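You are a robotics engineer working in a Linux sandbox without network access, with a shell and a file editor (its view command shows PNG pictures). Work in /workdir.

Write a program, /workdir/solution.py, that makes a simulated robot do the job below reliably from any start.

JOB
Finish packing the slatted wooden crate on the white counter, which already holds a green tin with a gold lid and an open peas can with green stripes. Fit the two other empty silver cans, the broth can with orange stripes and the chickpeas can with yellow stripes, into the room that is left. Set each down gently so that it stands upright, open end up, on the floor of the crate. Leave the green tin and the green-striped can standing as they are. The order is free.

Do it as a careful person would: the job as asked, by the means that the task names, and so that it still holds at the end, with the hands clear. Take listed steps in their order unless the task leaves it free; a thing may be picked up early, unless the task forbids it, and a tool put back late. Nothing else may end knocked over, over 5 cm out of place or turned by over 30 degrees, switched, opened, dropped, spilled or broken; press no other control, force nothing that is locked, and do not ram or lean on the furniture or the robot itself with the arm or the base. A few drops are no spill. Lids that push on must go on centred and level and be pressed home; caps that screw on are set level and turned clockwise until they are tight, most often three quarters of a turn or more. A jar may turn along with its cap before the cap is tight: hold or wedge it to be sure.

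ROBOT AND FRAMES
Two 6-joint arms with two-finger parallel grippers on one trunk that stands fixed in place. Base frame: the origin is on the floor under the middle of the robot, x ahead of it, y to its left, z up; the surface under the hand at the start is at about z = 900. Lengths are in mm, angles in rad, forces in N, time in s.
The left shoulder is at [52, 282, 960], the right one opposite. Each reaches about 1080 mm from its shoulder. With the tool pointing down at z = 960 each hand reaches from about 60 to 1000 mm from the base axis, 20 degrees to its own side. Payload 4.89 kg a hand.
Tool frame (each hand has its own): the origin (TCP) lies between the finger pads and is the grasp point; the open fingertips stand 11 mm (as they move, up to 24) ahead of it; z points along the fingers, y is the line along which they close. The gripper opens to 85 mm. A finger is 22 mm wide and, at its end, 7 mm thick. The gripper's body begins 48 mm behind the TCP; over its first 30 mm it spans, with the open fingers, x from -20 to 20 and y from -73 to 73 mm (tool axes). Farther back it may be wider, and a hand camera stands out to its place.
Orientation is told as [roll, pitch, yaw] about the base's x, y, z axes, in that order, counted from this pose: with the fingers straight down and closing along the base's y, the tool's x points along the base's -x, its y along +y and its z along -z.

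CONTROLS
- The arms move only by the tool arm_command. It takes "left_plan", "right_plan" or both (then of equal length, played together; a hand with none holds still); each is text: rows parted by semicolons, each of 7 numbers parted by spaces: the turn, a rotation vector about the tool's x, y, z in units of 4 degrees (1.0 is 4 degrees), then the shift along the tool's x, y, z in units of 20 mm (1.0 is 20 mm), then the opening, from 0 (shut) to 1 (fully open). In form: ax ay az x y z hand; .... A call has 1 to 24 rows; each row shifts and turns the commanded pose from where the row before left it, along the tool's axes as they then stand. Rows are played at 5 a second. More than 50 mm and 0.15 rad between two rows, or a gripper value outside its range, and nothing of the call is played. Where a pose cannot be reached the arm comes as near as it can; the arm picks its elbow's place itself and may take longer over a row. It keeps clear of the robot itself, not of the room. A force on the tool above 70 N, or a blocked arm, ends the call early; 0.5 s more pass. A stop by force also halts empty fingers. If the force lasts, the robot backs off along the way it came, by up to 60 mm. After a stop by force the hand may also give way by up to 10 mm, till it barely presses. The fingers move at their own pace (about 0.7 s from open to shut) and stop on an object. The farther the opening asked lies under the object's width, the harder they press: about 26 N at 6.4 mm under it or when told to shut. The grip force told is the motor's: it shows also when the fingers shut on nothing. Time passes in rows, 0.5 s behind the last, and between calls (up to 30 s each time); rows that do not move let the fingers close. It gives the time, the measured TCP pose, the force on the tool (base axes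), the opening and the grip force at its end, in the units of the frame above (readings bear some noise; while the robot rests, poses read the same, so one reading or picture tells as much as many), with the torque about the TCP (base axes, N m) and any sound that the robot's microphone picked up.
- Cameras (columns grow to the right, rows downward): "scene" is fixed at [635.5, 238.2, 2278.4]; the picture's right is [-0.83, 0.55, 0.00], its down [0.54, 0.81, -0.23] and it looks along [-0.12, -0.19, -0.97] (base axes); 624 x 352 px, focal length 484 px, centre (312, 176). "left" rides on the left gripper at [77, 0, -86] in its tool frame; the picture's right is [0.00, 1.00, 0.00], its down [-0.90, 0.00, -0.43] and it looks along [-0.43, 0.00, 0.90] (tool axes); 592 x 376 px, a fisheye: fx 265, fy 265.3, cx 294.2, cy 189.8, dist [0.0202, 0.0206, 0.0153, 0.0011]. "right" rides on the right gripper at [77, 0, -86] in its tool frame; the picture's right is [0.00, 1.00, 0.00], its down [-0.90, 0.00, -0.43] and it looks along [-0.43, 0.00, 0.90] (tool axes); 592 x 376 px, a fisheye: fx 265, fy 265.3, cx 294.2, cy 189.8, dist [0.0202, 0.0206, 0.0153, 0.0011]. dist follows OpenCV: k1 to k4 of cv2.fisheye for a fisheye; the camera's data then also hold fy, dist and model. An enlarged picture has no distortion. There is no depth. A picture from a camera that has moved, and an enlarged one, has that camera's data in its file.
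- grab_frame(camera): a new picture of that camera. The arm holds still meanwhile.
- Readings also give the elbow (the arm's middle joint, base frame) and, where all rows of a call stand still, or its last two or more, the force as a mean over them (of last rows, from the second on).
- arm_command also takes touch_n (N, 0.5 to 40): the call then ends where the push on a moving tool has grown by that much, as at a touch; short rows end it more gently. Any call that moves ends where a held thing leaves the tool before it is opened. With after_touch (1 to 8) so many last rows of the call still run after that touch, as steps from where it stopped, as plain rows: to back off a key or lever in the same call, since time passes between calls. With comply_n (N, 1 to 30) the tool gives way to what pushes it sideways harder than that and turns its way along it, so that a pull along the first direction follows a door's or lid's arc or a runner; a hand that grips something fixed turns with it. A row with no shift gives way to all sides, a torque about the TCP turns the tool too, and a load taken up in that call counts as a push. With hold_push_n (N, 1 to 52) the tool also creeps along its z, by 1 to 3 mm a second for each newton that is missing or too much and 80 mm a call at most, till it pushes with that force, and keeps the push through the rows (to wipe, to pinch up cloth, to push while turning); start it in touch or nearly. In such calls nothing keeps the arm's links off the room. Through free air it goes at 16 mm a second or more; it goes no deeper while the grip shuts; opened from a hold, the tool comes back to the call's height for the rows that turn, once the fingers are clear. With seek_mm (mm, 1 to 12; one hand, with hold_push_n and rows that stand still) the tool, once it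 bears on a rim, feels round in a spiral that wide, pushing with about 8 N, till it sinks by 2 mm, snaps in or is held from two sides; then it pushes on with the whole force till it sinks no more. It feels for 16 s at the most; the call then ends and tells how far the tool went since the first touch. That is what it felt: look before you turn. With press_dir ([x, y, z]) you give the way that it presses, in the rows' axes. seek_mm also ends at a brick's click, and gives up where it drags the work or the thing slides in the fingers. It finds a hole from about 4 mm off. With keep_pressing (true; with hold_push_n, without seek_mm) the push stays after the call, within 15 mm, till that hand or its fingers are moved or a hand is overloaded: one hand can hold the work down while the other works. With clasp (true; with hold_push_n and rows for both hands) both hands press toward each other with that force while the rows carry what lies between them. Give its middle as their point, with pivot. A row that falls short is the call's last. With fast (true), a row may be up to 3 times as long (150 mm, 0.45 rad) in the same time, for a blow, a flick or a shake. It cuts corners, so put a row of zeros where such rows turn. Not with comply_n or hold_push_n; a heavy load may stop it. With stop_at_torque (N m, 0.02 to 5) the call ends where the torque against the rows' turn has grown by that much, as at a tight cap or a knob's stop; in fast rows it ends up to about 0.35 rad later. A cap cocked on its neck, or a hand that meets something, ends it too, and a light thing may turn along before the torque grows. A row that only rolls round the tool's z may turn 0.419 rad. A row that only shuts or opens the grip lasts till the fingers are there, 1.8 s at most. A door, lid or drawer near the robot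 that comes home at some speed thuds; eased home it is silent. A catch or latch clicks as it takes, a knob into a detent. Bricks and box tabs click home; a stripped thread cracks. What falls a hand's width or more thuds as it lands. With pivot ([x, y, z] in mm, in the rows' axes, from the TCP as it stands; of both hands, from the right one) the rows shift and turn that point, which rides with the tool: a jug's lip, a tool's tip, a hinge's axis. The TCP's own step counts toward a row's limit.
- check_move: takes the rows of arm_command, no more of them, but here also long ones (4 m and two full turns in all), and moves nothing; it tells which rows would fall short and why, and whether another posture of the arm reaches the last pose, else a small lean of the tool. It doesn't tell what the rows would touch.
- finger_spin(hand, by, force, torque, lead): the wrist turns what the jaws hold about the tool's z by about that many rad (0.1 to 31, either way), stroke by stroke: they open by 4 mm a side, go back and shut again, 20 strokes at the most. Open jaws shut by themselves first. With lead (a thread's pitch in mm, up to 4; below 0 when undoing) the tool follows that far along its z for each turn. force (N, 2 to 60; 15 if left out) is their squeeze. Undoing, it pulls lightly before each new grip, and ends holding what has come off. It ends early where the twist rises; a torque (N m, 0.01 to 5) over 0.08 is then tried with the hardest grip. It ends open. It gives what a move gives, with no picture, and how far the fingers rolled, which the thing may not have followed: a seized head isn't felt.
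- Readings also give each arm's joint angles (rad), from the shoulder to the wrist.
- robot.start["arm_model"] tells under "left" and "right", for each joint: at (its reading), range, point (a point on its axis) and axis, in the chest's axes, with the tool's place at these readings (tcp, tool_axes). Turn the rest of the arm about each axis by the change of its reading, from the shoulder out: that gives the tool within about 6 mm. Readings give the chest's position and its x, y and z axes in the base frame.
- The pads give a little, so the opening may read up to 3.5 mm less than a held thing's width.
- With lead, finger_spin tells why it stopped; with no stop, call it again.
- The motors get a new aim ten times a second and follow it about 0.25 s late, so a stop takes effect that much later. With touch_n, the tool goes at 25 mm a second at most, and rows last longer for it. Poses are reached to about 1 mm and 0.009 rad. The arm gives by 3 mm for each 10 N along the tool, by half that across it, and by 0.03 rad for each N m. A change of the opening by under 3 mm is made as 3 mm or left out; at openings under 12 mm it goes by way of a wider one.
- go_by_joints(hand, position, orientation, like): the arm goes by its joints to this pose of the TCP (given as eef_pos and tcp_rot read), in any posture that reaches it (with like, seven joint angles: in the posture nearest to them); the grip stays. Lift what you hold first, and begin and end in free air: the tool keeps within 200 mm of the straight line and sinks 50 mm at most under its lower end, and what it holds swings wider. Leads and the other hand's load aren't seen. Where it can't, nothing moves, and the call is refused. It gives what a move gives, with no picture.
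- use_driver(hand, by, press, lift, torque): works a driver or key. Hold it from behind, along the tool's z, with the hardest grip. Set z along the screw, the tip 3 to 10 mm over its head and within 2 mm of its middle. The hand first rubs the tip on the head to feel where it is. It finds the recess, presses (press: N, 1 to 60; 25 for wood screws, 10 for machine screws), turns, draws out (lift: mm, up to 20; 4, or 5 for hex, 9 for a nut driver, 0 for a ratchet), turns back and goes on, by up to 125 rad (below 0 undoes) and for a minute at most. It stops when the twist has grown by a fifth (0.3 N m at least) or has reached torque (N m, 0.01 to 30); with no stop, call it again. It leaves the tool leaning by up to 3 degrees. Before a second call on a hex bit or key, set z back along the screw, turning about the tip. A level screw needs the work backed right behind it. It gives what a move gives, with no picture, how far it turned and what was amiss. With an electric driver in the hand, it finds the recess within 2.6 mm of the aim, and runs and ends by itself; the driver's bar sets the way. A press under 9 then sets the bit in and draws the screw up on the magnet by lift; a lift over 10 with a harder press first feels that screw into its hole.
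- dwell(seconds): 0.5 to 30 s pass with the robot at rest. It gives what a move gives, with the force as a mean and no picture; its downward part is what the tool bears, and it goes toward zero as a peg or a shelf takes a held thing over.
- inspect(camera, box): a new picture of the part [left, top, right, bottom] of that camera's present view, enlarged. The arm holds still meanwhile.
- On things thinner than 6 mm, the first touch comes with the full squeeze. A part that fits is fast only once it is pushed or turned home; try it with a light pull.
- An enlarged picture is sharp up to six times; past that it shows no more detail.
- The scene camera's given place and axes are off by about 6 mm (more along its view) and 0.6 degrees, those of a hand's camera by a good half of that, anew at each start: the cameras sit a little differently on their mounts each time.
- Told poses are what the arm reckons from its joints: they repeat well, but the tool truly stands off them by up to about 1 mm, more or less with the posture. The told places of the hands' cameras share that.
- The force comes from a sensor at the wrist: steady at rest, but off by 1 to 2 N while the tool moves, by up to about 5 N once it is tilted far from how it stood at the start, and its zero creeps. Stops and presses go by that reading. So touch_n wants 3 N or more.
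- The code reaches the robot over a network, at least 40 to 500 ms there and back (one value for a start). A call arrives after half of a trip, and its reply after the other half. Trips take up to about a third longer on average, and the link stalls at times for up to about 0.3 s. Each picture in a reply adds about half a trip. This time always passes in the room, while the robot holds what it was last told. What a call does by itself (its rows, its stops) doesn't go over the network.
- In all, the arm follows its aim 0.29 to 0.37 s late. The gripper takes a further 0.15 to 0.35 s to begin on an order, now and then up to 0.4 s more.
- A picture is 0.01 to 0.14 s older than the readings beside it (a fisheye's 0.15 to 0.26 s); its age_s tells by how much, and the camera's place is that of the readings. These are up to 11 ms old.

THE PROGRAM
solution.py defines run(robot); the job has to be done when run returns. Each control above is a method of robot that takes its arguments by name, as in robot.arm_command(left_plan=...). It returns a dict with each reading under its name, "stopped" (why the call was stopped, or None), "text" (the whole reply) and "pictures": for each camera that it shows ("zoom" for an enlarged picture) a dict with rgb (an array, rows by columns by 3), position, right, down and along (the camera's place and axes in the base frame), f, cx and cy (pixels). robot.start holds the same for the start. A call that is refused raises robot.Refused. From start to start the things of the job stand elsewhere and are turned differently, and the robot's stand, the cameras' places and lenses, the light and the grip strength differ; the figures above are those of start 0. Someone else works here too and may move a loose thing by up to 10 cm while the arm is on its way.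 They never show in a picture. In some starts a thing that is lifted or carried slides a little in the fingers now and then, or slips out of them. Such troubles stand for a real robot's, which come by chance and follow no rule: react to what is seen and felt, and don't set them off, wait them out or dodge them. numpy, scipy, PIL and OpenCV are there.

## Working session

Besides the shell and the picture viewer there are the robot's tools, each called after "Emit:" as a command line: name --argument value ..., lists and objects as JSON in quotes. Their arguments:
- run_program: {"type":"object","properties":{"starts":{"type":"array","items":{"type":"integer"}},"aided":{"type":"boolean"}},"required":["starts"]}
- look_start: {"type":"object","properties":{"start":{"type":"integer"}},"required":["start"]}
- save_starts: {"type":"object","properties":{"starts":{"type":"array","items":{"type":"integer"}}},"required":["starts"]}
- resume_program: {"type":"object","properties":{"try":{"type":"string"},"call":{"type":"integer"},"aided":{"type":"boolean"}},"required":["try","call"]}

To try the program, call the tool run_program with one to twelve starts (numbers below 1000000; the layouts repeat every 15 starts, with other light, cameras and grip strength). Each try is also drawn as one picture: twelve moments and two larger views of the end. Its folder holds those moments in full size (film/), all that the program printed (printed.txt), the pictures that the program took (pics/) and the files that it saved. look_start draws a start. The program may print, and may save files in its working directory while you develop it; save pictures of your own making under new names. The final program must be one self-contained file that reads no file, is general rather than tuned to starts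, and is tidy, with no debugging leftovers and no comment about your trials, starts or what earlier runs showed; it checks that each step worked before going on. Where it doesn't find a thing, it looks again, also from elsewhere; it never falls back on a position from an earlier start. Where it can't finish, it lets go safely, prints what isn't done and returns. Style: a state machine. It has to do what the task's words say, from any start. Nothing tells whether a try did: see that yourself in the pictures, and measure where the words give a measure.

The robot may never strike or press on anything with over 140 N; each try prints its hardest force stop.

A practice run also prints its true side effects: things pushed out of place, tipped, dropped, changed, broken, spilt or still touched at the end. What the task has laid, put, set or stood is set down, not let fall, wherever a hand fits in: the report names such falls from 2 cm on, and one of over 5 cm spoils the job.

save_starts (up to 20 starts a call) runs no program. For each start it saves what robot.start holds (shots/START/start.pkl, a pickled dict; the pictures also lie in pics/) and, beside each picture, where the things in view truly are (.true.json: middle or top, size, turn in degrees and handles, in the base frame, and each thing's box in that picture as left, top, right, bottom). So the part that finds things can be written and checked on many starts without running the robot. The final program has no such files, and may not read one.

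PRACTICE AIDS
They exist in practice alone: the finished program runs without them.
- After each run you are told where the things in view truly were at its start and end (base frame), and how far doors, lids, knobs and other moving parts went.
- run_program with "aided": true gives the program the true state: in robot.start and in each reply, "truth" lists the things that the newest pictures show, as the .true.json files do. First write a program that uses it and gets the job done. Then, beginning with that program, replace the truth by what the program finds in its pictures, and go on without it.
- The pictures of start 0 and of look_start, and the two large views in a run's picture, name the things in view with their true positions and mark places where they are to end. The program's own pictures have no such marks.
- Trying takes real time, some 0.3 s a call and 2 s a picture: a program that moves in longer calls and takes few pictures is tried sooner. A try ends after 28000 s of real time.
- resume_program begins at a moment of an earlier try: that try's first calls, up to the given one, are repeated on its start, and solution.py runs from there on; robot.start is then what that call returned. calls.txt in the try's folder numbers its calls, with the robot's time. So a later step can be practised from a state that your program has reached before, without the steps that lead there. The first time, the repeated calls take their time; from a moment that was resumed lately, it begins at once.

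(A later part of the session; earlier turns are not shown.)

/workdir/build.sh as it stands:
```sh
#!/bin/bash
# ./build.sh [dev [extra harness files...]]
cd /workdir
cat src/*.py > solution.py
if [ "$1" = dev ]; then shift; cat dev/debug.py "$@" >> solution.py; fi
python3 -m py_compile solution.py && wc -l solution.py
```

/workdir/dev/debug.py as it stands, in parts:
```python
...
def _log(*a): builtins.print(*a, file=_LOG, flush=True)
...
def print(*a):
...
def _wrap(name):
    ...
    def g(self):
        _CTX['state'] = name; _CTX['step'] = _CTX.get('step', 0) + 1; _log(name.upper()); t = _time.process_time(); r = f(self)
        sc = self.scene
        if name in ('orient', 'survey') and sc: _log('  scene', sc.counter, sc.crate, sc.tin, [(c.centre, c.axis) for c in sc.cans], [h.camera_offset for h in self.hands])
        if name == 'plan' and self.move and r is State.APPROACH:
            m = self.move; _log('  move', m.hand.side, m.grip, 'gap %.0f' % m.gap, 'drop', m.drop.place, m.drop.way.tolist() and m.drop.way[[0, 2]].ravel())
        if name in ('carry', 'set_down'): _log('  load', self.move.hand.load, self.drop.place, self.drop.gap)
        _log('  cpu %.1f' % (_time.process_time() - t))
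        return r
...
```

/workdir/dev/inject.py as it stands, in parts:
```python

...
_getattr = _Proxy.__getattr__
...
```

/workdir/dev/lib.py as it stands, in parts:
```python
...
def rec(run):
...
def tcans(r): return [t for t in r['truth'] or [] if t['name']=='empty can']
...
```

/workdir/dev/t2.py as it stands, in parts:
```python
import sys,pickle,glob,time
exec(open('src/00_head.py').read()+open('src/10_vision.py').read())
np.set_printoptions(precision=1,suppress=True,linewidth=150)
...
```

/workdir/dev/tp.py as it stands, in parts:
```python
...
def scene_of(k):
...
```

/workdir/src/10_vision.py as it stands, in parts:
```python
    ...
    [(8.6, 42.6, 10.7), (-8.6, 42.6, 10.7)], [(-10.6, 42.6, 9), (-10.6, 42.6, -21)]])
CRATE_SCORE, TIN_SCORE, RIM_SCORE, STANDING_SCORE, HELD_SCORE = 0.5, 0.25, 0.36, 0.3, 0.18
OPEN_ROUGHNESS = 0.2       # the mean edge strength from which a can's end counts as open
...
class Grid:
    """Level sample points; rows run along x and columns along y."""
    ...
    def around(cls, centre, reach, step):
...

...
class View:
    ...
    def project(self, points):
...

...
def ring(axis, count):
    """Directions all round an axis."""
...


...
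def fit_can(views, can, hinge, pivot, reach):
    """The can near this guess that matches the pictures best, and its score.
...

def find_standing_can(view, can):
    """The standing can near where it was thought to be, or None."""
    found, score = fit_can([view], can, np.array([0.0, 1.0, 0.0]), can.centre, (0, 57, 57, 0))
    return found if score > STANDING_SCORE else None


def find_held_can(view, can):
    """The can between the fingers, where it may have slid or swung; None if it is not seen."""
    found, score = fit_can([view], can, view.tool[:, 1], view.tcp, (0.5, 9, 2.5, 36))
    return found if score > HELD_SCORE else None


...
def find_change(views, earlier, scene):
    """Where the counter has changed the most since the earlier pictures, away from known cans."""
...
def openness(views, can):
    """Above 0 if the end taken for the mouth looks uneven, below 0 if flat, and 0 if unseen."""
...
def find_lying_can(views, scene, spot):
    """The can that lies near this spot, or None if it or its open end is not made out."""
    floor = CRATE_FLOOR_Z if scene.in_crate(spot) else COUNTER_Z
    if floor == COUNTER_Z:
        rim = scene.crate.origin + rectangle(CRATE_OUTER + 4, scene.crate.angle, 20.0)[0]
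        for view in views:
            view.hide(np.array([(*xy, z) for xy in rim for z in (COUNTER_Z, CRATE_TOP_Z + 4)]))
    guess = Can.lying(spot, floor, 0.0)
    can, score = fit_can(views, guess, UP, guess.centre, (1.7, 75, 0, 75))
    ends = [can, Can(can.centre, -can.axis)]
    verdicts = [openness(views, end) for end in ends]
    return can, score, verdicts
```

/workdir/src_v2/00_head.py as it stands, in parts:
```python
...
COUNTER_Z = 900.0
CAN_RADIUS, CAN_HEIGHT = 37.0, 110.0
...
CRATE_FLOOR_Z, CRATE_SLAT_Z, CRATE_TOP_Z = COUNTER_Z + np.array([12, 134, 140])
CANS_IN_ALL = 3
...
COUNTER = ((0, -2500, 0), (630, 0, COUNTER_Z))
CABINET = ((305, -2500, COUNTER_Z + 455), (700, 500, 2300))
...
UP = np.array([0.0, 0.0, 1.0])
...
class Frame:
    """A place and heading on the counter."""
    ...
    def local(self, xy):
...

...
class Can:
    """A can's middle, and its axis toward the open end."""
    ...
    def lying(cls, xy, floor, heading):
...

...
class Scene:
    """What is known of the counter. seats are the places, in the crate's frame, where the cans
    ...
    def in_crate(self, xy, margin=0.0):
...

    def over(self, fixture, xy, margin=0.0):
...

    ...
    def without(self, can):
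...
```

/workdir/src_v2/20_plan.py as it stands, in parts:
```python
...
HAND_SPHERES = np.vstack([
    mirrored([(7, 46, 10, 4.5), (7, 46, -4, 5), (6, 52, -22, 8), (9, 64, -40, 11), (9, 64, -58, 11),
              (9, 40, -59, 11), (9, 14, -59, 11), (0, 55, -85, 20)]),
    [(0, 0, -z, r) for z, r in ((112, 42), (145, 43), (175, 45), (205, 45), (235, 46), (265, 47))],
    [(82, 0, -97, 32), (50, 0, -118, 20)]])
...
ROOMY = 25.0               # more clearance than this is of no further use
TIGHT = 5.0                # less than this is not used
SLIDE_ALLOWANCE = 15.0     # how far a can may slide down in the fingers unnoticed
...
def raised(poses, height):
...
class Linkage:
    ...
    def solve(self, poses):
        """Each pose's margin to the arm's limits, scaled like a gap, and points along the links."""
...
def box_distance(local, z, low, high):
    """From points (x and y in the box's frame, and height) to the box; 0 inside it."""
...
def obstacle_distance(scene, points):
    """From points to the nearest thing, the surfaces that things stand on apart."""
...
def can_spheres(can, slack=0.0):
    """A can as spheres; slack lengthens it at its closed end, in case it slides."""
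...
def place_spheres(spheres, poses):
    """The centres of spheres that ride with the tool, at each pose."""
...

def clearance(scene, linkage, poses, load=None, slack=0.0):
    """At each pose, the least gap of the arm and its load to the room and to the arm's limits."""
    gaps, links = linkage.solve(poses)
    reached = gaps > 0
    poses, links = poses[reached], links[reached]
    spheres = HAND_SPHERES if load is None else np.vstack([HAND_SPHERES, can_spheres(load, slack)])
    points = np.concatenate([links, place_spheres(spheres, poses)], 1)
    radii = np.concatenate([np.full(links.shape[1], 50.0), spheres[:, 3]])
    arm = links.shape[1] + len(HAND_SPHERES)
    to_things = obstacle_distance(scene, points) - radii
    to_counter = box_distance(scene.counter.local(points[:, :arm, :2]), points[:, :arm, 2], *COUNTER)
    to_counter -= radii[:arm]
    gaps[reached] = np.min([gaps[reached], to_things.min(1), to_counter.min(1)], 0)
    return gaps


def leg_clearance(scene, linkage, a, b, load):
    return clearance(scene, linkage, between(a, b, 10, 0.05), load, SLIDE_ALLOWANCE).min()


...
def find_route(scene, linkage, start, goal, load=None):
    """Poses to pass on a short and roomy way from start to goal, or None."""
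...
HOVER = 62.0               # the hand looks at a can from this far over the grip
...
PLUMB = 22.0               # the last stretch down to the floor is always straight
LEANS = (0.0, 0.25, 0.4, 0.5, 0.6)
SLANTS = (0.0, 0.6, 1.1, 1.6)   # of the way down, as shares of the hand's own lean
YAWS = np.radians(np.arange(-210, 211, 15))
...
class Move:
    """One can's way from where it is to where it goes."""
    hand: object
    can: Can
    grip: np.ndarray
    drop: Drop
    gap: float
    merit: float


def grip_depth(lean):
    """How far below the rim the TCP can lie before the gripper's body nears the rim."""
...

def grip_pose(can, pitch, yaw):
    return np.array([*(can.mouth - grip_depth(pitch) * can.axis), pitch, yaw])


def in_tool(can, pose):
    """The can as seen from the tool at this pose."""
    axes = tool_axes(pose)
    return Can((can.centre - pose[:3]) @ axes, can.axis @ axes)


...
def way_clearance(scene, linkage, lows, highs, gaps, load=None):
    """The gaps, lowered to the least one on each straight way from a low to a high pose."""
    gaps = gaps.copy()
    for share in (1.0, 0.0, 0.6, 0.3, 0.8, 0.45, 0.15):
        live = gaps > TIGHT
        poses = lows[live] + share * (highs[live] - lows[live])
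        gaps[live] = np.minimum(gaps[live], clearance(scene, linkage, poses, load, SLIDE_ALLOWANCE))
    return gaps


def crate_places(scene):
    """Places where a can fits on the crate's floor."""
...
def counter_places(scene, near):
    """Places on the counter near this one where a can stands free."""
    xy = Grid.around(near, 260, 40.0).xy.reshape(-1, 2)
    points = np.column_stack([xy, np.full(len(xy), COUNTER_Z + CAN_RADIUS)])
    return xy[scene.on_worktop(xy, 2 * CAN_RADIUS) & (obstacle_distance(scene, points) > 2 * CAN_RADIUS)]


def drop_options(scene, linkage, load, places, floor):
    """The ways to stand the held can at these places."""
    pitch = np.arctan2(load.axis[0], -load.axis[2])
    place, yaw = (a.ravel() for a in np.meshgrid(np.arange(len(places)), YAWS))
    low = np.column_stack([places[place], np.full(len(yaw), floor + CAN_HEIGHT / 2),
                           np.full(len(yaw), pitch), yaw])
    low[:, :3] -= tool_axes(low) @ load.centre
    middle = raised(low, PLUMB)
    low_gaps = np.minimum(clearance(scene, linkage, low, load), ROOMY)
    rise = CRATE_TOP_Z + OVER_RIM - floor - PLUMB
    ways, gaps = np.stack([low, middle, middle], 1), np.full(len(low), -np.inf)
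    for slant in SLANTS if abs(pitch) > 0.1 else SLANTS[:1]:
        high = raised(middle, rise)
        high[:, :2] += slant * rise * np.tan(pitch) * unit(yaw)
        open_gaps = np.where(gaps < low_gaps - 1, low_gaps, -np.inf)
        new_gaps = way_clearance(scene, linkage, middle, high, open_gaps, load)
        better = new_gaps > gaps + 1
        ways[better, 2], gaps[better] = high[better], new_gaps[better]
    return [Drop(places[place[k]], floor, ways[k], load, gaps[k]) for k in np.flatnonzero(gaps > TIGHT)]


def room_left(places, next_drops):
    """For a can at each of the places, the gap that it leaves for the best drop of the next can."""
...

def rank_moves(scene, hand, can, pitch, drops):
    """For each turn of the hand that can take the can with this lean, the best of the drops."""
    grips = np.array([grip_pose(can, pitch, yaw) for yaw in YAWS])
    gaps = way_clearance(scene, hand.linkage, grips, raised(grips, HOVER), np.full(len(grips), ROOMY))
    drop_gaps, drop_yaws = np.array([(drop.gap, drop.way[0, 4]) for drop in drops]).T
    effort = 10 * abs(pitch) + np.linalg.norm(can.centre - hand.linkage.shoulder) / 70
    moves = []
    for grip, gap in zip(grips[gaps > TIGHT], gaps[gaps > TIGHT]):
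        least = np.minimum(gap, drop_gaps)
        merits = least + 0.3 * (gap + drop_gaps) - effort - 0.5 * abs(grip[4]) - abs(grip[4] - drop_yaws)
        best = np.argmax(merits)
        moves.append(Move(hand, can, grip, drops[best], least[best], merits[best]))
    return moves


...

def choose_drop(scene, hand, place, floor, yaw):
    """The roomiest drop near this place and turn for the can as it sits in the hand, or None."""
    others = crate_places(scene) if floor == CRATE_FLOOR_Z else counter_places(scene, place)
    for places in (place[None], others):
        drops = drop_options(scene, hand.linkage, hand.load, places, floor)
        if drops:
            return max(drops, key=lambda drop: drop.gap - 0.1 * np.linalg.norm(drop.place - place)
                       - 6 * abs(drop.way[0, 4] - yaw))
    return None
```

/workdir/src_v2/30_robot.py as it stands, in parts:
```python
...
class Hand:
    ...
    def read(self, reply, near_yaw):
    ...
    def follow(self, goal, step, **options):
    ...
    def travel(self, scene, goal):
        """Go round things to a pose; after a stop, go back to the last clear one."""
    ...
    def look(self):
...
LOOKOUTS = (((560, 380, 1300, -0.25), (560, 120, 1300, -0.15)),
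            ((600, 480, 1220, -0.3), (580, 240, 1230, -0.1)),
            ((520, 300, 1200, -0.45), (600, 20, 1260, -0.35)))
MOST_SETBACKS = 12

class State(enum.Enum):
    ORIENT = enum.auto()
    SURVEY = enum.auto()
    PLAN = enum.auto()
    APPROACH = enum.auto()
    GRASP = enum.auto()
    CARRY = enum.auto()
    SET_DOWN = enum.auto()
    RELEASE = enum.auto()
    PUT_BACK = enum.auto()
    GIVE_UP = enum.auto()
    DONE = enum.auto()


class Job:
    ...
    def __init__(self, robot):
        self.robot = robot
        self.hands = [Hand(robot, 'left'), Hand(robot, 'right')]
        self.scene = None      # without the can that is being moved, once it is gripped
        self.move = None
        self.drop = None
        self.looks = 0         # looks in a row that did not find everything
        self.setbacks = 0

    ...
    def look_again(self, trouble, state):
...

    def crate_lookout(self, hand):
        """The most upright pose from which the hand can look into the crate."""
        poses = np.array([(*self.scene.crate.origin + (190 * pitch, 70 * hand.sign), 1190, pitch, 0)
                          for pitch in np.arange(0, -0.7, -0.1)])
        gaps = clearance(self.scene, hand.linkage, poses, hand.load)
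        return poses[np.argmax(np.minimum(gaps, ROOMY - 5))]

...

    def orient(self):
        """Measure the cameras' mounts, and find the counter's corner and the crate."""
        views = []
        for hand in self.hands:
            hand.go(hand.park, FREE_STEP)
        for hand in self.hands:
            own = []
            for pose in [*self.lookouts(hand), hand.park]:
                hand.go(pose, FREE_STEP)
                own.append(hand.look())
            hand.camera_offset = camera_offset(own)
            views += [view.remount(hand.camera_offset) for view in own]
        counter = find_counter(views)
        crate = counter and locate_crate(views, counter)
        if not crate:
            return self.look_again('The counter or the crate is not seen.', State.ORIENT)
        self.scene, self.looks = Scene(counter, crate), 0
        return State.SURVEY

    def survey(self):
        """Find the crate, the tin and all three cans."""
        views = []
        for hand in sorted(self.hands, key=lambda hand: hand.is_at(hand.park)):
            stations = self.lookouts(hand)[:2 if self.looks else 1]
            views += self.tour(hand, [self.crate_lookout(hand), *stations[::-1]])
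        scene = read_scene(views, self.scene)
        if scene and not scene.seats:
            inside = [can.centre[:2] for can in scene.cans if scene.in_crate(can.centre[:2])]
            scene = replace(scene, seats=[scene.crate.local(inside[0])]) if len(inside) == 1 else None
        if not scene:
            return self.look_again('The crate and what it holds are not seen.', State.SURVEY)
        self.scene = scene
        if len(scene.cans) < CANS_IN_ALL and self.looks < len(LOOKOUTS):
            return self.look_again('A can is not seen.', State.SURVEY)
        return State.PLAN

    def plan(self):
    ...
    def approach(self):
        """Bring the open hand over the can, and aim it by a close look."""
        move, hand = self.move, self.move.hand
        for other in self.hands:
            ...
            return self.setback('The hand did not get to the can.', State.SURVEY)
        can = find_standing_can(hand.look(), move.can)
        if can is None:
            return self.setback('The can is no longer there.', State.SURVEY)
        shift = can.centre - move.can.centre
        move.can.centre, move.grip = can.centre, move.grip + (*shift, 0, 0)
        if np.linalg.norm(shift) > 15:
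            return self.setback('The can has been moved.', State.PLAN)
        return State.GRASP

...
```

```bash
cd /workdir && python3 - <<'E'
p='src/10_vision.py'; s=open(p).read()
s=s.replace('''    return can, score, verdicts
''','''    if score < LYING_SCORE or verdicts[0] == verdicts[1]:
        return None
    return ends[np.argmax(verdicts)]
''')
s=s.replace("STANDING_SCORE, HELD_SCORE = 0.5, 0.25, 0.36, 0.3, 0.18","CLOSE_SCORE, LYING_SCORE, HELD_SCORE = 0.5, 0.25, 0.36, 0.3, 0.25, 0.18")
a=s.index("def find_standing_can"); b=s.index("def find_held_can")
s=s[:a]+'''def find_can_again(view, can):
    """The can near where it was thought to stand or lie, or None."""
    hinge, reach = (np.array([0, 1, 0]), (0, 57, 57, 0)) if can.upright else (UP, (0.25, 24, 0, 24))
    found, score = fit_can([view], can, hinge, can.centre, reach)
    return found if score > (CLOSE_SCORE if can.upright else LYING_SCORE) else None


'''+s[b:]
open(p,'w').write(s)

p='src/20_plan.py'; s=open(p).read()
a=s.index("def clearance"); b=s.index("def leg_clearance")
s=s[:a]+'''def clearance(scene, linkage, poses, load=None, slack=0.0, landing=False):
    """At each pose, the least gap of the arm and its load to the room and to the arm's limits.

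    A load that is landing may come as near to the counter as it likes.
    """
    gaps, links = linkage.solve(poses)
    reached = gaps > 0
    poses, links = poses[reached], links[reached]
    spheres = HAND_SPHERES if load is None else np.vstack([HAND_SPHERES, can_spheres(load, slack)])
    points = np.concatenate([links, place_spheres(spheres, poses)], 1)
    radii = np.concatenate([np.full(links.shape[1], 50.0), spheres[:, 3]])
    to_things = obstacle_distance(scene, points) - radii
    to_counter = box_distance(scene.counter.local(points[..., :2]), points[..., 2], *COUNTER) - radii
    if landing:
        to_counter = to_counter[:, :links.shape[1] + len(HAND_SPHERES)]
    gaps[reached] = np.min([gaps[reached], to_things.min(1), to_counter.min(1)], 0)
    return gaps


'''+s[b:]
s=s.replace('''        gaps[live] = np.minimum(gaps[live], clearance(scene, linkage, poses, load, SLIDE_ALLOWANCE))''','''        gaps[live] = np.minimum(gaps[live], clearance(scene, linkage, poses, load, SLIDE_ALLOWANCE, True))''')
s=s.replace("np.minimum(clearance(scene, linkage, low, load), ROOMY)","np.minimum(clearance(scene, linkage, low, load, landing=True), ROOMY)")
s=s.replace('''LEANS = (0.0, 0.25, 0.4, 0.5, 0.6)
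''','''LEANS = (0.0, 0.25, 0.4, 0.5, 0.6)        # angles between the fingers and a standing can's axis
RIGHTING_LEANS = (0.8, 1.0, 1.2, 1.4)     # and a lying can's
''')
a=s.index("def grip_pose"); b=s.index("def in_tool")
s=s[:a]+'''def grip_poses(can, lean):
    """The poses that take the can near its mouth, with the fingers at this angle to its axis."""
    pitch, yaws = lean, YAWS
    if not can.upright:
        x, y, _ = -np.sign(lean) * can.axis
        pitch, yaws = lean - np.sign(lean) * np.pi / 2, np.arctan2(y, x) + 2 * np.pi * np.arange(-1, 2)
    return np.array([(*(can.mouth - grip_depth(lean) * can.axis), pitch, yaw) for yaw in yaws])


'''+s[b:]
s=s.replace('''    can: Can
    grip: np.ndarray''','''    can: Can
    lean: float
    grip: np.ndarray''')
s=s.replace('''    """Places on the counter near this one where a can stands free."""
    xy = Grid.around(near, 260, 40.0).xy.reshape(-1, 2)
''','''    """Places on the counter near this one where a can stands free, and not under the cabinet."""
    xy = Grid.around(near, 320, 40.0).xy.reshape(-1, 2)
    xy = xy[~scene.over(CABINET, xy, CAN_RADIUS)]
''')
a=s.index("def rank_moves"); b=s.index("def choose_drop")
s=s[:a]+'''def rank_moves(scene, hand, can, lean, drops):
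    """For each turn of the hand that can take the can with this lean, the best of the drops."""
    grips = grip_poses(can, lean)
    gaps = way_clearance(scene, hand.linkage, grips, raised(grips, HOVER), np.full(len(grips), ROOMY))
    drop_gaps, drop_yaws = np.array([(drop.gap, drop.way[0, 4]) for drop in drops]).T
    effort = (10 * abs(lean) + np.linalg.norm(can.centre - hand.linkage.shoulder) / 70
              + np.linalg.norm([drop.place - can.centre[:2] for drop in drops], axis=1) / 200)
    moves = []
    for grip, gap in zip(grips[gaps > TIGHT], gaps[gaps > TIGHT]):
        least = np.minimum(gap, drop_gaps)
        merits = least + 0.3 * (gap + drop_gaps) - effort - 0.5 * abs(grip[4]) - abs(grip[4] - drop_yaws)
        best = np.argmax(merits)
        moves.append(Move(hand, can, lean, grip, drops[best], least[best], merits[best]))
    return moves


def choose_move(scene, hands, can):
    """The roomiest hand, grip and place for a can, or None.

    A standing can goes into the crate, where it leaves room for one that is to follow. A lying can
    is first stood up on the counter. The hand leans no farther than it must.
    """
    rest = scene.without(can)
    if can.upright:
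        leans, places, floor = LEANS, crate_places(rest), CRATE_FLOOR_Z
    else:
        leans, places, floor = RIGHTING_LEANS, counter_places(rest, can.centre), COUNTER_Z
    another_follows = can.upright and len(rest.packed) + 1 < CANS_IN_ALL
    table, moves = {}, []
    for most in leans:
        for hand, lean in itertools.product(hands, {most, -most}):
            load = in_tool(can, grip_poses(can, lean)[0])
            table[hand, lean] = drop_options(rest, hand.linkage, load, places, floor)
        every = sum(table.values(), [])
        left = room_left(places, every) if every and another_follows else {}
        moves = []
        for (hand, lean), drops in table.items():
            drops = [replace(drop, gap=min(drop.gap, left.get(tuple(drop.place), ROOMY))) for drop in drops]
            moves += rank_moves(rest, hand, can, lean, drops) if drops else []
        if any(move.gap > ROOMY - 5 for move in moves):
            break
    for move in sorted(moves, key=lambda move: -move.merit)[:12]:
        ends = raised(move.grip, HOVER), move.drop.way[-1]
        if move.gap > TIGHT and find_route(rest, move.hand.linkage, *ends, move.drop.load) is not None:
            return move
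    return None


'''+s[b:]
s=s.replace("for slant in SLANTS if abs(pitch) > 0.1 else SLANTS[:1]:","for slant in SLANTS if 0.1 < abs(pitch) < 0.75 else SLANTS[:1]:")
open(p,'w').write(s)

p='src/30_robot.py'; s=open(p).read()
s=s.replace("    SURVEY = enum.auto()\n","    SURVEY = enum.auto()\n    SEARCH = enum.auto()\n")
a=s.index("    def crate_lookout"); b=s.index("    def orient")
s=s[:a]+'''    def overlook(self, hand, xy, height):
        """The most upright pose at this height from which the hand looks down on a place."""
        poses = np.array([(xy[0] + 190 * pitch, xy[1], height, pitch, 0) for pitch in -0.1 * np.arange(7)])
        return poses[np.argmax(np.minimum(clearance(self.scene, hand.linkage, poses), ROOMY - 5))]

    def tour(self, hand, stations):
        """Pictures from those of the stations that the hand has room at and gets to."""
        stations = np.array(stations)
        roomy = clearance(self.scene, hand.linkage, stations) > TIGHT
        return [hand.look() for pose in stations[roomy] if hand.travel(self.scene, pose)]

'''+s[b:]
s=s.replace('''            views += self.tour(hand, [self.crate_lookout(hand), *stations[::-1]])
''','''            over_crate = self.overlook(hand, self.scene.crate.origin + (0, 70 * hand.sign), 1190)
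            views += self.tour(hand, [over_crate, *stations[::-1], hand.park])
''')
s=s.replace('''        if len(scene.cans) < CANS_IN_ALL and self.looks < len(LOOKOUTS):
            return self.look_again('A can is not seen.', State.SURVEY)
        return State.PLAN
''','''        if len(scene.cans) == CANS_IN_ALL:
            self.earlier = views
            return State.PLAN
        self.change = find_change(views, self.earlier, scene) if self.earlier else None
        return State.SEARCH

    def search(self):
        """Look for a can that has fallen over, from close by where the counter has changed."""
        can = None
        if self.change is not None:
            hand = min(self.hands, key=lambda hand: -hand.sign * self.change[1])
            stations = [self.overlook(hand, self.change + offset, 1130) for offset in SEARCH_OFFSETS]
            views = self.tour(hand, stations)
            hand.travel(self.scene, hand.park)
            can = views and find_lying_can(views, self.scene, self.change)
        if can:
            self.scene.cans.append(can)
        elif self.looks < len(LOOKOUTS):
            return self.look_again('A can is not seen.', State.SURVEY)
        return State.PLAN
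''')
s=s.replace("MOST_SETBACKS = 12","SEARCH_OFFSETS = ((0, 150), (-150, 0), (0, -150), (30, 0))\nMOST_SETBACKS = 12")
s=s.replace('''        self.move = None
''','''        self.earlier = []      # the pictures of the last survey that found all cans standing
        self.change = None     # where the counter differs from them
        self.move = None
''',1)
s=s.replace("can = find_standing_can(hand.look(), move.can)","can = find_can_again(hand.look(), move.can)")
s=s.replace('''        shift = can.centre - move.can.centre
        move.can.centre, move.grip = can.centre, move.grip + (*shift, 0, 0)
        if np.linalg.norm(shift) > 15:
''','''        shift = np.linalg.norm(can.mouth - move.can.mouth)
        move.can.centre, move.can.axis = can.centre, can.axis
        move.grip = min(grip_poses(can, move.lean), key=lambda grip: abs(grip[4] - move.grip[4]))
        if shift > 15:
''')
open(p,'w').write(s)
E
cat > dev/tp2.py <<'E'
exec(open('dev/tp.py').read().split("if __name__")[0])
for k,xy,h in [(0,(550,-185),np.pi+.05),(1,(468,-147),np.pi+.12),(2,(568,-120),2.15),(5,(841,359),-.3),(6,(643,621),.35),(0,(650,-330),0),(0,(650,-330),1.5),(0,(650,-330),-1.5),(0,(650,330),-.7),(0,(660,-20),1.5),(0,(660,-20),-1.5),(0,(660,-20),0),(0,(660,-20),3.1)]:
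    sc=scene_of(k); can=Can.lying(xy,912 if sc.in_crate(np.array(xy)) else 900,h)
    near=min(sc.loose,key=lambda c:np.linalg.norm(c.centre-can.centre)); sc=sc.without(near); sc.cans.append(can)
    t=time.time(); m=choose_move(sc,hands,can); t=time.time()-t
    print(k,xy,'%.1f'%h,None if m is None else (m.hand.side,m.lean,m.grip,m.gap.round(),m.drop.way[0]),'%.0fs'%t)
E
python3 dev/tp2.py & python3 dev/tp.py 0 1 3 4 10 14; wait
```

```text
0 (550, -185) 3.2 ('right', 0.8, array([ 515.79, -186.71,  937.  ,   -0.77,    0.05]), np.float64(20.0), array([ 550.  , -225.  ,  989.25,    0.8 ,   -0.79])) 0s
1 (468, -147) 3.3 ('right', 1.0, array([ 431.52, -151.4 ,  937.  ,   -0.57,    0.12]), np.float64(25.0), array([ 548.  , -267.  ,  991.74,    1.  ,   -0.79])) 1s
2 (568, -120) 2.1 None 1s
5 (841, 359) -0.3 None 1s
6 (643, 621) 0.3 ('left', -0.8, array([675.17, 632.74, 937.  ,   0.77,   0.35]), np.float64(20.0), array([643.  , 541.  , 989.25,  -0.8 ,   0.26])) 0s
0 (650, -330) 0.0 ('right', -0.8, array([ 684.25, -330.  ,  937.  ,    0.77,    0.  ]), np.float64(20.0), array([ 650.  , -330.  ,  989.25,   -0.8 ,    0.  ])) 0s
0 (650, -330) 1.5 ('right', -1.0, array([ 652.6 , -293.35,  937.  ,    0.57,    1.5 ]), np.float64(20.0), array([ 650.  , -330.  ,  991.74,   -1.  ,    1.57])) 1s
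0 (650, -330) -1.5 ('right', -0.8, array([ 652.42, -364.16,  937.  ,    0.77,   -1.5 ]), np.float64(20.0), array([ 650.  , -330.  ,  989.25,   -0.8 ,   -1.57])) 0s
0 (650, 330) -0.7 None 1s
0 (660, -20) 1.5 ('right', -1.2, array([662.62,  16.93, 949.  ,   0.37,   1.5 ]), np.float64(21.0), array([ 540.  , -220.  ,  992.02,   -1.2 ,    0.  ])) 1s
0 (660, -20) -1.5 None 1s
0 (660, -20) 0.0 None 1s
0 (660, -20) 3.1 None 1s
0 left grip [0.   1.05] gap 44 drop [0. 6.] yaw 1.05 slant [0. 0.] gap 25 legs 3 rgap 23 t 2.1
0 right grip [ 0.   -1.31] gap 58 drop [   0. -102.] yaw -1.31 slant [0. 0.] gap 25 legs 2 rgap 23 t 0.3
1 left grip [-0.4  -1.05] gap 32 drop [  14. -102.] yaw -1.05 slant [0. 0.] gap 24 legs 4 rgap 24 t 7.4
1 right grip [0.   1.05] gap 64 drop [0. 6.] yaw 1.05 slant [0. 0.] gap 25 legs 2 rgap 24 t 0.4
3 left grip [ 0.4  -2.36] gap 20 drop [14.  6.] yaw -2.36 slant [0. 0.] gap 25 legs 4 rgap 18 t 11.9
3 left grip [ 0.   -1.05] gap 37 drop [   0. -102.] yaw -1.31 slant [0. 0.] gap 25 legs 3 rgap 21 t 0.1
4 left grip [ 0.6  -2.62] gap 69 drop [ 40. -76.] yaw -3.14 slant [-104.   -0.] gap 12 legs 2 rgap 19 t 1.7
4 right grip [0.5  2.88] gap 67 drop [-14.  -8.] yaw 2.88 slant [-44.  12.] gap 12 legs 2 rgap 12 t 0.8
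10 left grip [0.5  2.36] gap 30 drop [ 27. -89.] yaw 2.36 slant [-59.  59.] gap 21 legs 3 rgap 28 t 4.7
10 right grip [0.25 2.62] gap 27 drop [-40. -22.] yaw 3.14 slant [0. 0.] gap 21 legs 3 rgap 24 t 0.5
14 left grip [-0.6  -0.79] gap 62 drop [ 40. -89.] yaw -0.79 slant [-107.  107.] gap 16 legs 2 rgap 17 t 4.4
14 right grip [0.5  2.88] gap 42 drop [-14.  -8.] yaw 2.88 slant [-44.  12.] gap 17 legs 3 rgap 21 t 1.2
```

```bash
cd /workdir && python3 - <<'E'
p='dev/debug.py'; s=open(p).read()
s=s.replace("if name in ('orient', 'survey') and sc:","if name == 'search': _log('  change', self.change)\n        if name in ('orient', 'survey', 'search') and sc:")
open(p,'w').write(s)
E
./build.sh dev dev/inject.py
```

```text
1354 solution.py
```

Emit:
run_program --starts '[75,76,81,82,96,97,98,99]' --aided true

```text
start 75: the program ran to its end; ended at 763 s after 433 calls; force stops 0; side effects: can was dropped, not set down; picture: runs/015_start75/film.png
truly, at the start (base frame, mm): empty can middle [668.0, -305.0, 955.0], turned -47.0 degrees; crate top [660.0, 41.0, 912.0], turned -90.0 degrees; empty can middle [546.0, 343.0, 955.0], turned 47.0 degrees; empty can middle [610.0, 161.0, 967.0], turned -90.0 degrees; tea tin middle [705.0, 156.0, 969.0], turned -90.0 degrees; tin lid middle [705.0, 156.0, 1024.0], turned -90.0 degrees; slatted crate middle [660.0, 41.0, 970.0], turned -90.0 degrees; grinder switch middle [870.0, 484.0, 954.0], turned to -28.0 degrees (shut -28.0, open 28.0); tea drawer middle [673.0, 315.0, 754.0], slid to 0.0 (shut 0.0, open 400.0); dosing cup middle [800.0, 545.0, 939.0], turned -90.0 degrees; coffee grinder middle [830.0, 545.0, 988.0], turned -90.0 degrees; cutlery top drawer middle [674.0, -185.0,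 754.0], slid to 0.0 (shut 0.0, open 400.0)
truly, at the end (base frame, mm): empty can middle [744.0, -189.0, 937.0], turned -67.0 degrees; crate top [660.0, 41.0, 912.0], turned -90.0 degrees; empty can middle [658.0, 44.0, 967.0], turned 43.0 degrees; empty can middle [610.0, 161.0, 967.0], turned -90.0 degrees; tea tin middle [705.0, 156.0, 969.0], turned -90.0 degrees
truly, parts that move: grinder switch turns from -28 (shut) to 28 (open) degrees: -28 at the start, -28 to -28 on the way, -28 at the end; tea drawer slides from 0 (shut) to 400 (open) mm: 0 at the start, 0 to 0 on the way, 0 at the end; cutlery top drawer slides from 0 (shut) to 400 (open) mm: 0 at the start, 0 to 0 on the way, 0 at the end; left sink window crank turns from 0 (shut) to 1440 (open) degrees: 0 at the start, 0 to 0 on the way, 0 at the end; left cafe curtain slides from 0 (shut) to 300 (open) mm: 0 at the start, 0 to 0 on the way, 0 at the end; coffee maker lid turns from 0 (shut) to 95 (open) degrees: -0 at the start, -0 to -0 on the way, -0 at the end
[66] The can has slipped out of the fingers.
[175] No safe way to pack a can is found.
[212] The can that was packed first is in the way.
[286] No safe way to pack a can is found.
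[326] The can that was packed first is in the way.
[405] No safe way to pack a can is found.
[444] The can that was packed first is in the way.
[520] No safe way to pack a can is found.
[559] The can that was packed first is in the way.
[634] No safe way to pack a can is found.
[677] The can that was packed first is in the way.
[757] No safe way to pack a can is found.
[763] Not done: 1 of the two cans not seen standing in the crate.

start 76: the program ran to its end; ended at 334 s after 168 calls; force stops 0; side effects: none; picture: runs/015_start76/film.png
truly, at the start (base frame, mm): empty can middle [615.0, -365.0, 955.0], turned -103.0 degrees; crate top [660.0, 11.0, 912.0], turned -90.0 degrees; empty can middle [771.0, 262.0, 955.0], turned -144.0 degrees; empty can middle [610.0, 131.0, 967.0], turned -90.0 degrees; tea tin middle [705.0, 126.0, 969.0], turned -90.0 degrees; tin lid middle [705.0, 126.0, 1024.0], turned -90.0 degrees; slatted crate middle [660.0, 11.0, 970.0], turned -90.0 degrees; dosing cup middle [800.0, 495.0, 939.0], turned -90.0 degrees; grinder switch middle [870.0, 434.0, 954.0], turned to -28.0 degrees (shut -28.0, open 28.0); coffee grinder middle [830.0, 495.0, 988.0], turned -90.0 degrees; tea drawer middle [673.0, 265.0, 754.0], slid to 0.0 (shut 0.0, open 400.0); cutlery top drawer middle [674.0, -235.0, 754.0], slid to 0.0 (shut 0.0, open 400.0)
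truly, at the end (base frame, mm): empty can middle [660.0, 17.0, 967.0], turned -12.0 degrees; crate top [660.0, 11.0, 912.0], turned -90.0 degrees; empty can middle [673.0, -92.0, 967.0], turned -145.0 degrees; empty can middle [610.0, 131.0, 967.0], turned -90.0 degrees; tea tin middle [705.0, 126.0, 969.0], turned -90.0 degrees
truly, parts that move: grinder switch turns from -28 (shut) to 28 (open) degrees: -28 at the start, -28 to -28 on the way, -28 at the end; tea drawer slides from 0 (shut) to 400 (open) mm: 0 at the start, 0 to 0 on the way, 0 at the end; cutlery top drawer slides from 0 (shut) to 400 (open) mm: 0 at the start, 0 to 0 on the way, 0 at the end; left sink window crank turns from 0 (shut) to 1440 (open) degrees: 0 at the start, 0 to 0 on the way, 0 at the end
[71] The can has slipped out of the fingers.
[333] Both cans stand in the crate.

start 81: the program ran to its end; ended at 865 s after 401 calls; force stops 0; side effects: can was dropped, not set down; picture: runs/015_start81/film.png
truly, at the start (base frame, mm): empty can middle [812.0, -132.0, 955.0], turned 118.0 degrees; crate top [710.0, 119.0, 912.0], turned -90.0 degrees; empty can middle [620.0, 377.0, 955.0], turned 46.0 degrees; empty can middle [660.0, 239.0, 967.0], turned -90.0 degrees; tea tin middle [755.0, 234.0, 969.0], turned -90.0 degrees; tin lid middle [755.0, 234.0, 1024.0], turned -90.0 degrees; slatted crate middle [710.0, 119.0, 970.0], turned -90.0 degrees
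truly, at the end (base frame, mm): empty can middle [710.0, 125.0, 967.0], turned 132.0 degrees; crate top [710.0, 119.0, 912.0], turned -90.0 degrees; empty can middle [727.0, 392.0, 936.0], turned 122.0 degrees; empty can middle [660.0, 239.0, 967.0], turned -90.0 degrees; tea tin middle [755.0, 234.0, 969.0], turned -90.0 degrees
truly, parts that move: grinder switch turns from -28 (shut) to 28 (open) degrees: -28 at the start, -28 to -28 on the way, -28 at the end; tea drawer slides from 0 (shut) to 400 (open) mm: 0 at the start, 0 to 0 on the way, 0 at the end; coffee maker lid turns from 0 (shut) to 95 (open) degrees: -0 at the start, -0 to -0 on the way, -0 at the end; espresso long key slides from 0 (shut) to 4 (open) mm: -0 at the start, -0 to -0 on the way, -0 at the end; espresso pod lid turns from 0 (shut) to 85 (open) degrees: -0 at the start, -0 to -0 on the way, -0 at the end; coffee maker switch turns from -28 (shut) to 28 (open) degrees: -28 at the start, -28 to -28 on the way, -28 at the end; cutlery top drawer slides from 0 (shut) to 400 (open) mm: 0 at the start, 0 to 0 on the way, 0 at the end; espresso short key slides from 0 (shut) to 4 (open) mm: -0 at the start, -0 to -0 on the way, -0 at the end
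[77] The can has slipped out of the fingers.
[219] No safe way to pack a can is found.
[271] A can is not seen.
[321] The can that was packed first is in the way.
[414] No safe way to pack a can is found.
[465] A can is not seen.
[519] The can that was packed first is in the way.
[609] No safe way to pack a can is found.
[658] A can is not seen.
[712] The can that was packed first is in the way.
[807] No safe way to pack a can is found.
[859] A can is not seen.
[864] Not done: 1 of the two cans not seen standing in the crate.

start 82: the program ran to its end; ended at 332 s after 161 calls; force stops 0; side effects: none; picture: runs/015_start82/film.png
truly, at the start (base frame, mm): empty can middle [631.0, -444.0, 955.0], turned -46.0 degrees; crate top [710.0, -195.0, 912.0], turned -90.0 degrees; empty can middle [697.0, 127.0, 955.0], turned -10.0 degrees; empty can middle [660.0, -75.0, 967.0], turned -90.0 degrees; tea tin middle [755.0, -80.0, 969.0], turned -90.0 degrees; slatted crate middle [710.0, -195.0, 970.0], turned -90.0 degrees; tin lid middle [755.0, -80.0, 1024.0], turned -90.0 degrees
truly, at the end (base frame, mm): empty can middle [707.0, -191.0, 967.0], turned -46.0 degrees; crate top [710.0, -195.0, 912.0], turned -90.0 degrees; empty can middle [708.0, -301.0, 967.0], turned -30.0 degrees; empty can middle [660.0, -75.0, 967.0], turned -90.0 degrees; tea tin middle [755.0, -80.0, 969.0], turned -90.0 degrees
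truly, parts that move: cutlery top drawer slides from 0 (shut) to 400 (open) mm: 0 at the start, 0 to 0 on the way, 0 at the end; left cafe curtain slides from 0 (shut) to 300 (open) mm: 0 at the start, 0 to 0 on the way, 0 at the end; tea drawer slides from 0 (shut) to 400 (open) mm: 0 at the start, 0 to 0 on the way, 0 at the end
[146] The can has slipped out of the fingers.
[331] Both cans stand in the crate.

start 96: the program ran to its end; ended at 216 s after 121 calls; force stops 0; side effects: none; picture: runs/015_start96/film.png
truly, at the start (base frame, mm): empty can middle [812.0, -132.0, 955.0], turned 118.0 degrees; crate top [710.0, 119.0, 912.0], turned -90.0 degrees; empty can middle [620.0, 377.0, 955.0], turned 46.0 degrees; empty can middle [660.0, 239.0, 967.0], turned -90.0 degrees; tea tin middle [755.0, 234.0, 969.0], turned -90.0 degrees; tin lid middle [755.0, 234.0, 1024.0], turned -90.0 degrees; slatted crate middle [710.0, 119.0, 970.0], turned -90.0 degrees
truly, at the end (base frame, mm): empty can middle [709.0, 26.0, 967.0], turned 131.0 degrees; crate top [710.0, 119.0, 912.0], turned -90.0 degrees; empty can middle [709.0, 124.0, 967.0], turned 52.0 degrees; empty can middle [660.0, 239.0, 967.0], turned -90.0 degrees; tea tin middle [755.0, 234.0, 969.0], turned -90.0 degrees
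truly, parts that move: grinder switch turns from -28 (shut) to 28 (open) degrees: -28 at the start, -28 to -28 on the way, -28 at the end; tea drawer slides from 0 (shut) to 400 (open) mm: 0 at the start, 0 to 0 on the way, 0 at the end; coffee maker switch turns from -28 (shut) to 28 (open) degrees: -28 at the start, -28 to -28 on the way, -28 at the end; cutlery top drawer slides from 0 (shut) to 400 (open) mm: 0 at the start, 0 to 0 on the way, 0 at the end
[68] The can has slipped out of the fingers.
[215] Both cans stand in the crate.

start 97: the program ran to its end; ended at 782 s after 434 calls; force stops 0; side effects: can was dropped, not set down; picture: runs/015_start97/film.png
truly, at the start (base frame, mm): empty can middle [631.0, -444.0, 955.0], turned -46.0 degrees; crate top [710.0, -195.0, 912.0], turned -90.0 degrees; empty can middle [697.0, 127.0, 955.0], turned -10.0 degrees; empty can middle [660.0, -75.0, 967.0], turned -90.0 degrees; tea tin middle [755.0, -80.0, 969.0], turned -90.0 degrees; slatted crate middle [710.0, -195.0, 970.0], turned -90.0 degrees; tin lid middle [755.0, -80.0, 1024.0], turned -90.0 degrees
truly, at the end (base frame, mm): empty can middle [687.0, -295.0, 948.0], turned -132.0 degrees; crate top [710.0, -195.0, 912.0], turned -90.0 degrees; empty can middle [710.0, -192.0, 967.0], turned 34.0 degrees; empty can middle [660.0, -75.0, 967.0], turned -90.0 degrees; tea tin middle [755.0, -80.0, 969.0], turned -90.0 degrees
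truly, parts that move: cutlery top drawer slides from 0 (shut) to 400 (open) mm: 0 at the start, 0 to 0 on the way, 0 at the end; left cafe curtain slides from 0 (shut) to 300 (open) mm: 0 at the start, 0 to 0 on the way, 0 at the end; left sink window crank turns from 0 (shut) to 1440 (open) degrees: 0 at the start, 0 to 0 on the way, 0 at the end; tea drawer slides from 0 (shut) to 400 (open) mm: 0 at the start, 0 to 0 on the way, 0 at the end; grinder switch turns from -28 (shut) to 28 (open) degrees: -28 at the start, -28 to -28 on the way, -28 at the end; coffee maker lid turns from 0 (shut) to 95 (open) degrees: -0 at the start, -0 to -0 on the way, -0 at the end; espresso long key slides from 0 (shut) to 4 (open) mm: -0 at the start, -0 to -0 on the way, -0 at the end; espresso pod lid turns from 0 (shut) to 85 (open) degrees: -0 at the start, -0 to -0 on the way, -0 at the end
[69] The can has slipped out of the fingers.
[183] No safe way to pack a can is found.
[219] The can that was packed first is in the way.
[295] No safe way to pack a can is found.
[338] The can that was packed first is in the way.
[417] No safe way to pack a can is found.
[461] The can that was packed first is in the way.
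[537] No safe way to pack a can is found.
[579] The can that was packed first is in the way.
[656] No safe way to pack a can is found.
[698] The can that was packed first is in the way.
[777] No safe way to pack a can is found.
[782] Not done: 1 of the two cans not seen standing in the crate.

start 98: the program ran to its end; ended at 717 s after 367 calls; force stops 0; side effects: can on the floor; can was dropped, not set down; picture: runs/015_start98/film.png
truly, at the start (base frame, mm): empty can middle [639.0, -197.0, 955.0], turned -103.0 degrees; crate top [628.0, 50.0, 912.0], turned -90.0 degrees; empty can middle [566.0, 349.0, 955.0], turned -12.0 degrees; empty can middle [578.0, 170.0, 967.0], turned -90.0 degrees; tea tin middle [673.0, 165.0, 969.0], turned -90.0 degrees; tin lid middle [673.0, 165.0, 1024.0], turned -90.0 degrees; slatted crate middle [628.0, 50.0, 970.0], turned -90.0 degrees; dosing cup middle [850.0, 595.0, 939.0], turned -90.0 degrees; tea drawer middle [723.0, 365.0, 754.0], slid to 0.0 (shut 0.0, open 400.0); grinder switch middle [920.0, 534.0, 954.0], turned to -28.0 degrees (shut -28.0, open 28.0); coffee grinder middle [880.0, 595.0, 988.0], turned -90.0 degrees
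truly, at the end (base frame, mm): empty can middle [628.0, 56.0, 967.0], turned -109.0 degrees; crate top [628.0, 50.0, 912.0], turned -90.0 degrees; empty can middle [49.0, 454.0, 36.0], turned 117.0 degrees; empty can middle [578.0, 170.0, 967.0], turned -90.0 degrees; tea tin middle [673.0, 165.0, 969.0], turned -90.0 degrees
truly, parts that move: tea drawer slides from 0 (shut) to 400 (open) mm: 0 at the start, 0 to 0 on the way, 0 at the end; grinder switch turns from -28 (shut) to 28 (open) degrees: -28 at the start, -28 to -28 on the way, -28 at the end; left cafe curtain slides from 0 (shut) to 300 (open) mm: 0 at the start, 0 to 0 on the way, 0 at the end; left sink window crank turns from 0 (shut) to 1440 (open) degrees: 0 at the start, 0 to 0 on the way, 0 at the end; cutlery top drawer slides from 0 (shut) to 400 (open) mm: 0 at the start, 0 to 0 on the way, 0 at the end; espresso long key slides from 0 (shut) to 4 (open) mm: -0 at the start, -0 to -0 on the way, -0 at the end; coffee maker lid turns from 0 (shut) to 95 (open) degrees: -0 at the start, -0 to -0 on the way, -0 at the end; espresso pod lid turns from 0 (shut) to 85 (open) degrees: -0 at the start, -0 to -0 on the way, -0 at the end
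[69] The can has slipped out of the fingers.
[98] A can is not seen.
[141] A can is not seen.
[274] A can is not seen.
[322] A can is not seen.
[369] The can that was packed first is in the way.
[455] A can is not seen.
[521] The can was not taken.
[561] A can is not seen.
[615] The can is no longer there.
[657] A can is not seen.
[711] The can is no longer there.
[716] Not done: 1 of the two cans not seen standing in the crate.

start 99: the program ran to its end; ended at 374 s after 170 calls; force stops 0; side effects: none; picture: runs/015_start99/film.png
truly, at the start (base frame, mm): empty can middle [654.0, -336.0, 955.0], turned 41.0 degrees; crate top [660.0, 8.0, 912.0], turned -90.0 degrees; empty can middle [491.0, 161.0, 955.0], turned -102.0 degrees; empty can middle [610.0, 128.0, 967.0], turned -90.0 degrees; tea tin middle [705.0, 123.0, 969.0], turned -90.0 degrees; tin lid middle [705.0, 123.0, 1024.0], turned -90.0 degrees; slatted crate middle [660.0, 8.0, 970.0], turned -90.0 degrees
truly, at the end (base frame, mm): empty can middle [662.0, -98.0, 967.0], turned -37.0 degrees; crate top [660.0, 8.0, 912.0], turned -90.0 degrees; empty can middle [664.0, 16.0, 967.0], turned -49.0 degrees; empty can middle [610.0, 128.0, 967.0], turned -90.0 degrees; tea tin middle [705.0, 123.0, 969.0], turned -90.0 degrees
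truly, parts that move: cutlery top drawer slides from 0 (shut) to 400 (open) mm: 0 at the start, 0 to 0 on the way, 0 at the end; tea drawer slides from 0 (shut) to 400 (open) mm: 0 at the start, 0 to 0 on the way, 0 at the end; cutlery second drawer slides from 0 (shut) to 400 (open) mm: 0 at the start, 0 to 0 on the way, 0 at the end
[81] The can has slipped out of the fingers.
[373] Both cans stand in the crate.
```

```bash
cd /workdir && cat > dev/ts.py <<'E'
# search views: fits against truth, drawn
exec(open('/workdir/dev/lib.py').read())
import re
rows=[]; N=int(sys.argv[1])
for run in sys.argv[2:]:
    R=rec(run); steps=sorted({r['step'] for r in R if r['state']=='search'})
    log=open(f'/workdir/runs/{run}/log.txt').read()
    spots=[np.array(m.split(),float) for m in re.findall(r'change \[(.*?)\]',log)]
    m=re.findall(r'origin=array\(\[(.*?)\]\), angle=(?:np.float64\()?([-\d.e]+)',log)
    sc=Scene(*[Frame(np.array(eval(a)),float(b)) for a,b in m[2:4]])
    done=[]
    for st,spot in zip(steps,spots):
        if any(np.linalg.norm(spot-q)<40 for q in done) or len(done)>=N: continue
        done.append(spot)
        rs=[r for r in R if r['step']==st]; V=[r['view'] for r in rs]
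        T=[t['centre'] for r in rs for t in tcans(r) if t['tilt']>45]
        got=find_lying_can(V,sc,spot)
        g=Can.lying(spot,912 if sc.in_crate(spot) else 900,0.); c,s=fit_can(V,g,UP,g.centre,(1.7,75,0,75))
        vd=[openness(V,Can(c.centre,k*c.axis)) for k in(1,-1)]
        print(run[-2:],len(V),'spot',spot,'true',T[:1],'fit',c.centre,c.axis,'s %.2f'%s,np.round(vd,2).tolist(),got is not None)
        ims=[]
        for r in rs:
            v=r['view']; im=r['pic']['rgb'].copy(); c=got or c
            for u in v.project(c.mouth+36*ring(c.axis,16)): cv2.circle(im,(int(u[0]),int(u[1])),1,(255,0,0),-1)
            for u in v.project(c.foot+36*ring(c.axis,16)): cv2.circle(im,(int(u[0]),int(u[1])),1,(0,255,0),-1)
            u=v.project(c.centre); h=130
            ims.append(cv2.warpAffine(im,np.array([[1,0,u[0]-150],[0,1,u[1]-90]]),(300,180),flags=cv2.WARP_INVERSE_MAP))
        rows.append(np.hstack((ims+[0*ims[0]]*4)[:4]))
Image.fromarray(np.vstack(rows)).save('t.png')
E
python3 dev/ts.py 3 015_start{75,76,81,82,97,98,99}
```

```text
75 4 spot [ 744. -210.] true [[744.0, -189.0, 937.0]] fit [ 744.2 -187.6  937. ] [0.9 0.4 0. ] s 0.36 [0.0, -0.12] True
76 4 spot [ 620. -474.] true [[624.0, -470.0, 936.0]] fit [ 623.7 -471.   937. ] [0.8 0.6 0. ] s 0.48 [0.0, 0.51] True
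81 4 spot [740. 418.] true [[727.0, 392.0, 936.0]] fit [727.  392.9 937. ] [0.8 0.5 0. ] s 0.35 [0.0, -0.05] True
81 4 spot [632. 642.] true [[727.0, 392.0, 936.0]] fit [608.8 695.2 937. ] [0. 1. 0.] s 0.22 [0.0, 0.09] False
82 4 spot [544.   2.] true [[527.0, -6.0, 936.0]] fit [524.2  -7.  937. ] [1.  0.1 0. ] s 0.43 [0.0, 0.41] True
97 4 spot [ 696. -302.] true [[687.0, -295.0, 948.0]] fit [ 687.1 -296.   949. ] [ 0.7 -0.7  0. ] s 0.33 [0.0, 0.01] True
97 4 spot [796. 518.] true [[687.0, -295.0, 948.0]] fit [826.5 551.2 937. ] [ 0. -1.  0.] s 0.31 [0.15000000596046448, 0.41999998688697815] True
98 1 spot [1074.8 -240.6] true [[49.0, 454.0, 36.0]] fit [1074.8 -240.6  937. ] [ 0.9 -0.4  0. ] s 0.01 [0.0, -0.14] False
98 4 spot [634.8 687.4] true [[49.0, 454.0, 36.0]] fit [611.2 743.8 937. ] [0. 1. 0.] s 0.23 [0.0, 0.08] False
98 4 spot [778.8 663.4] true [[49.0, 454.0, 36.0]] fit [825.4 591.1 937. ] [0. 1. 0.] s 0.41 [0.25, 0.0] True
99 4 spot [ 544. -310.] true [[552.0, -308.0, 936.0]] fit [ 551.1 -308.9  937. ] [ 1.  -0.3  0. ] s 0.56 [0.0, 0.4] True
```

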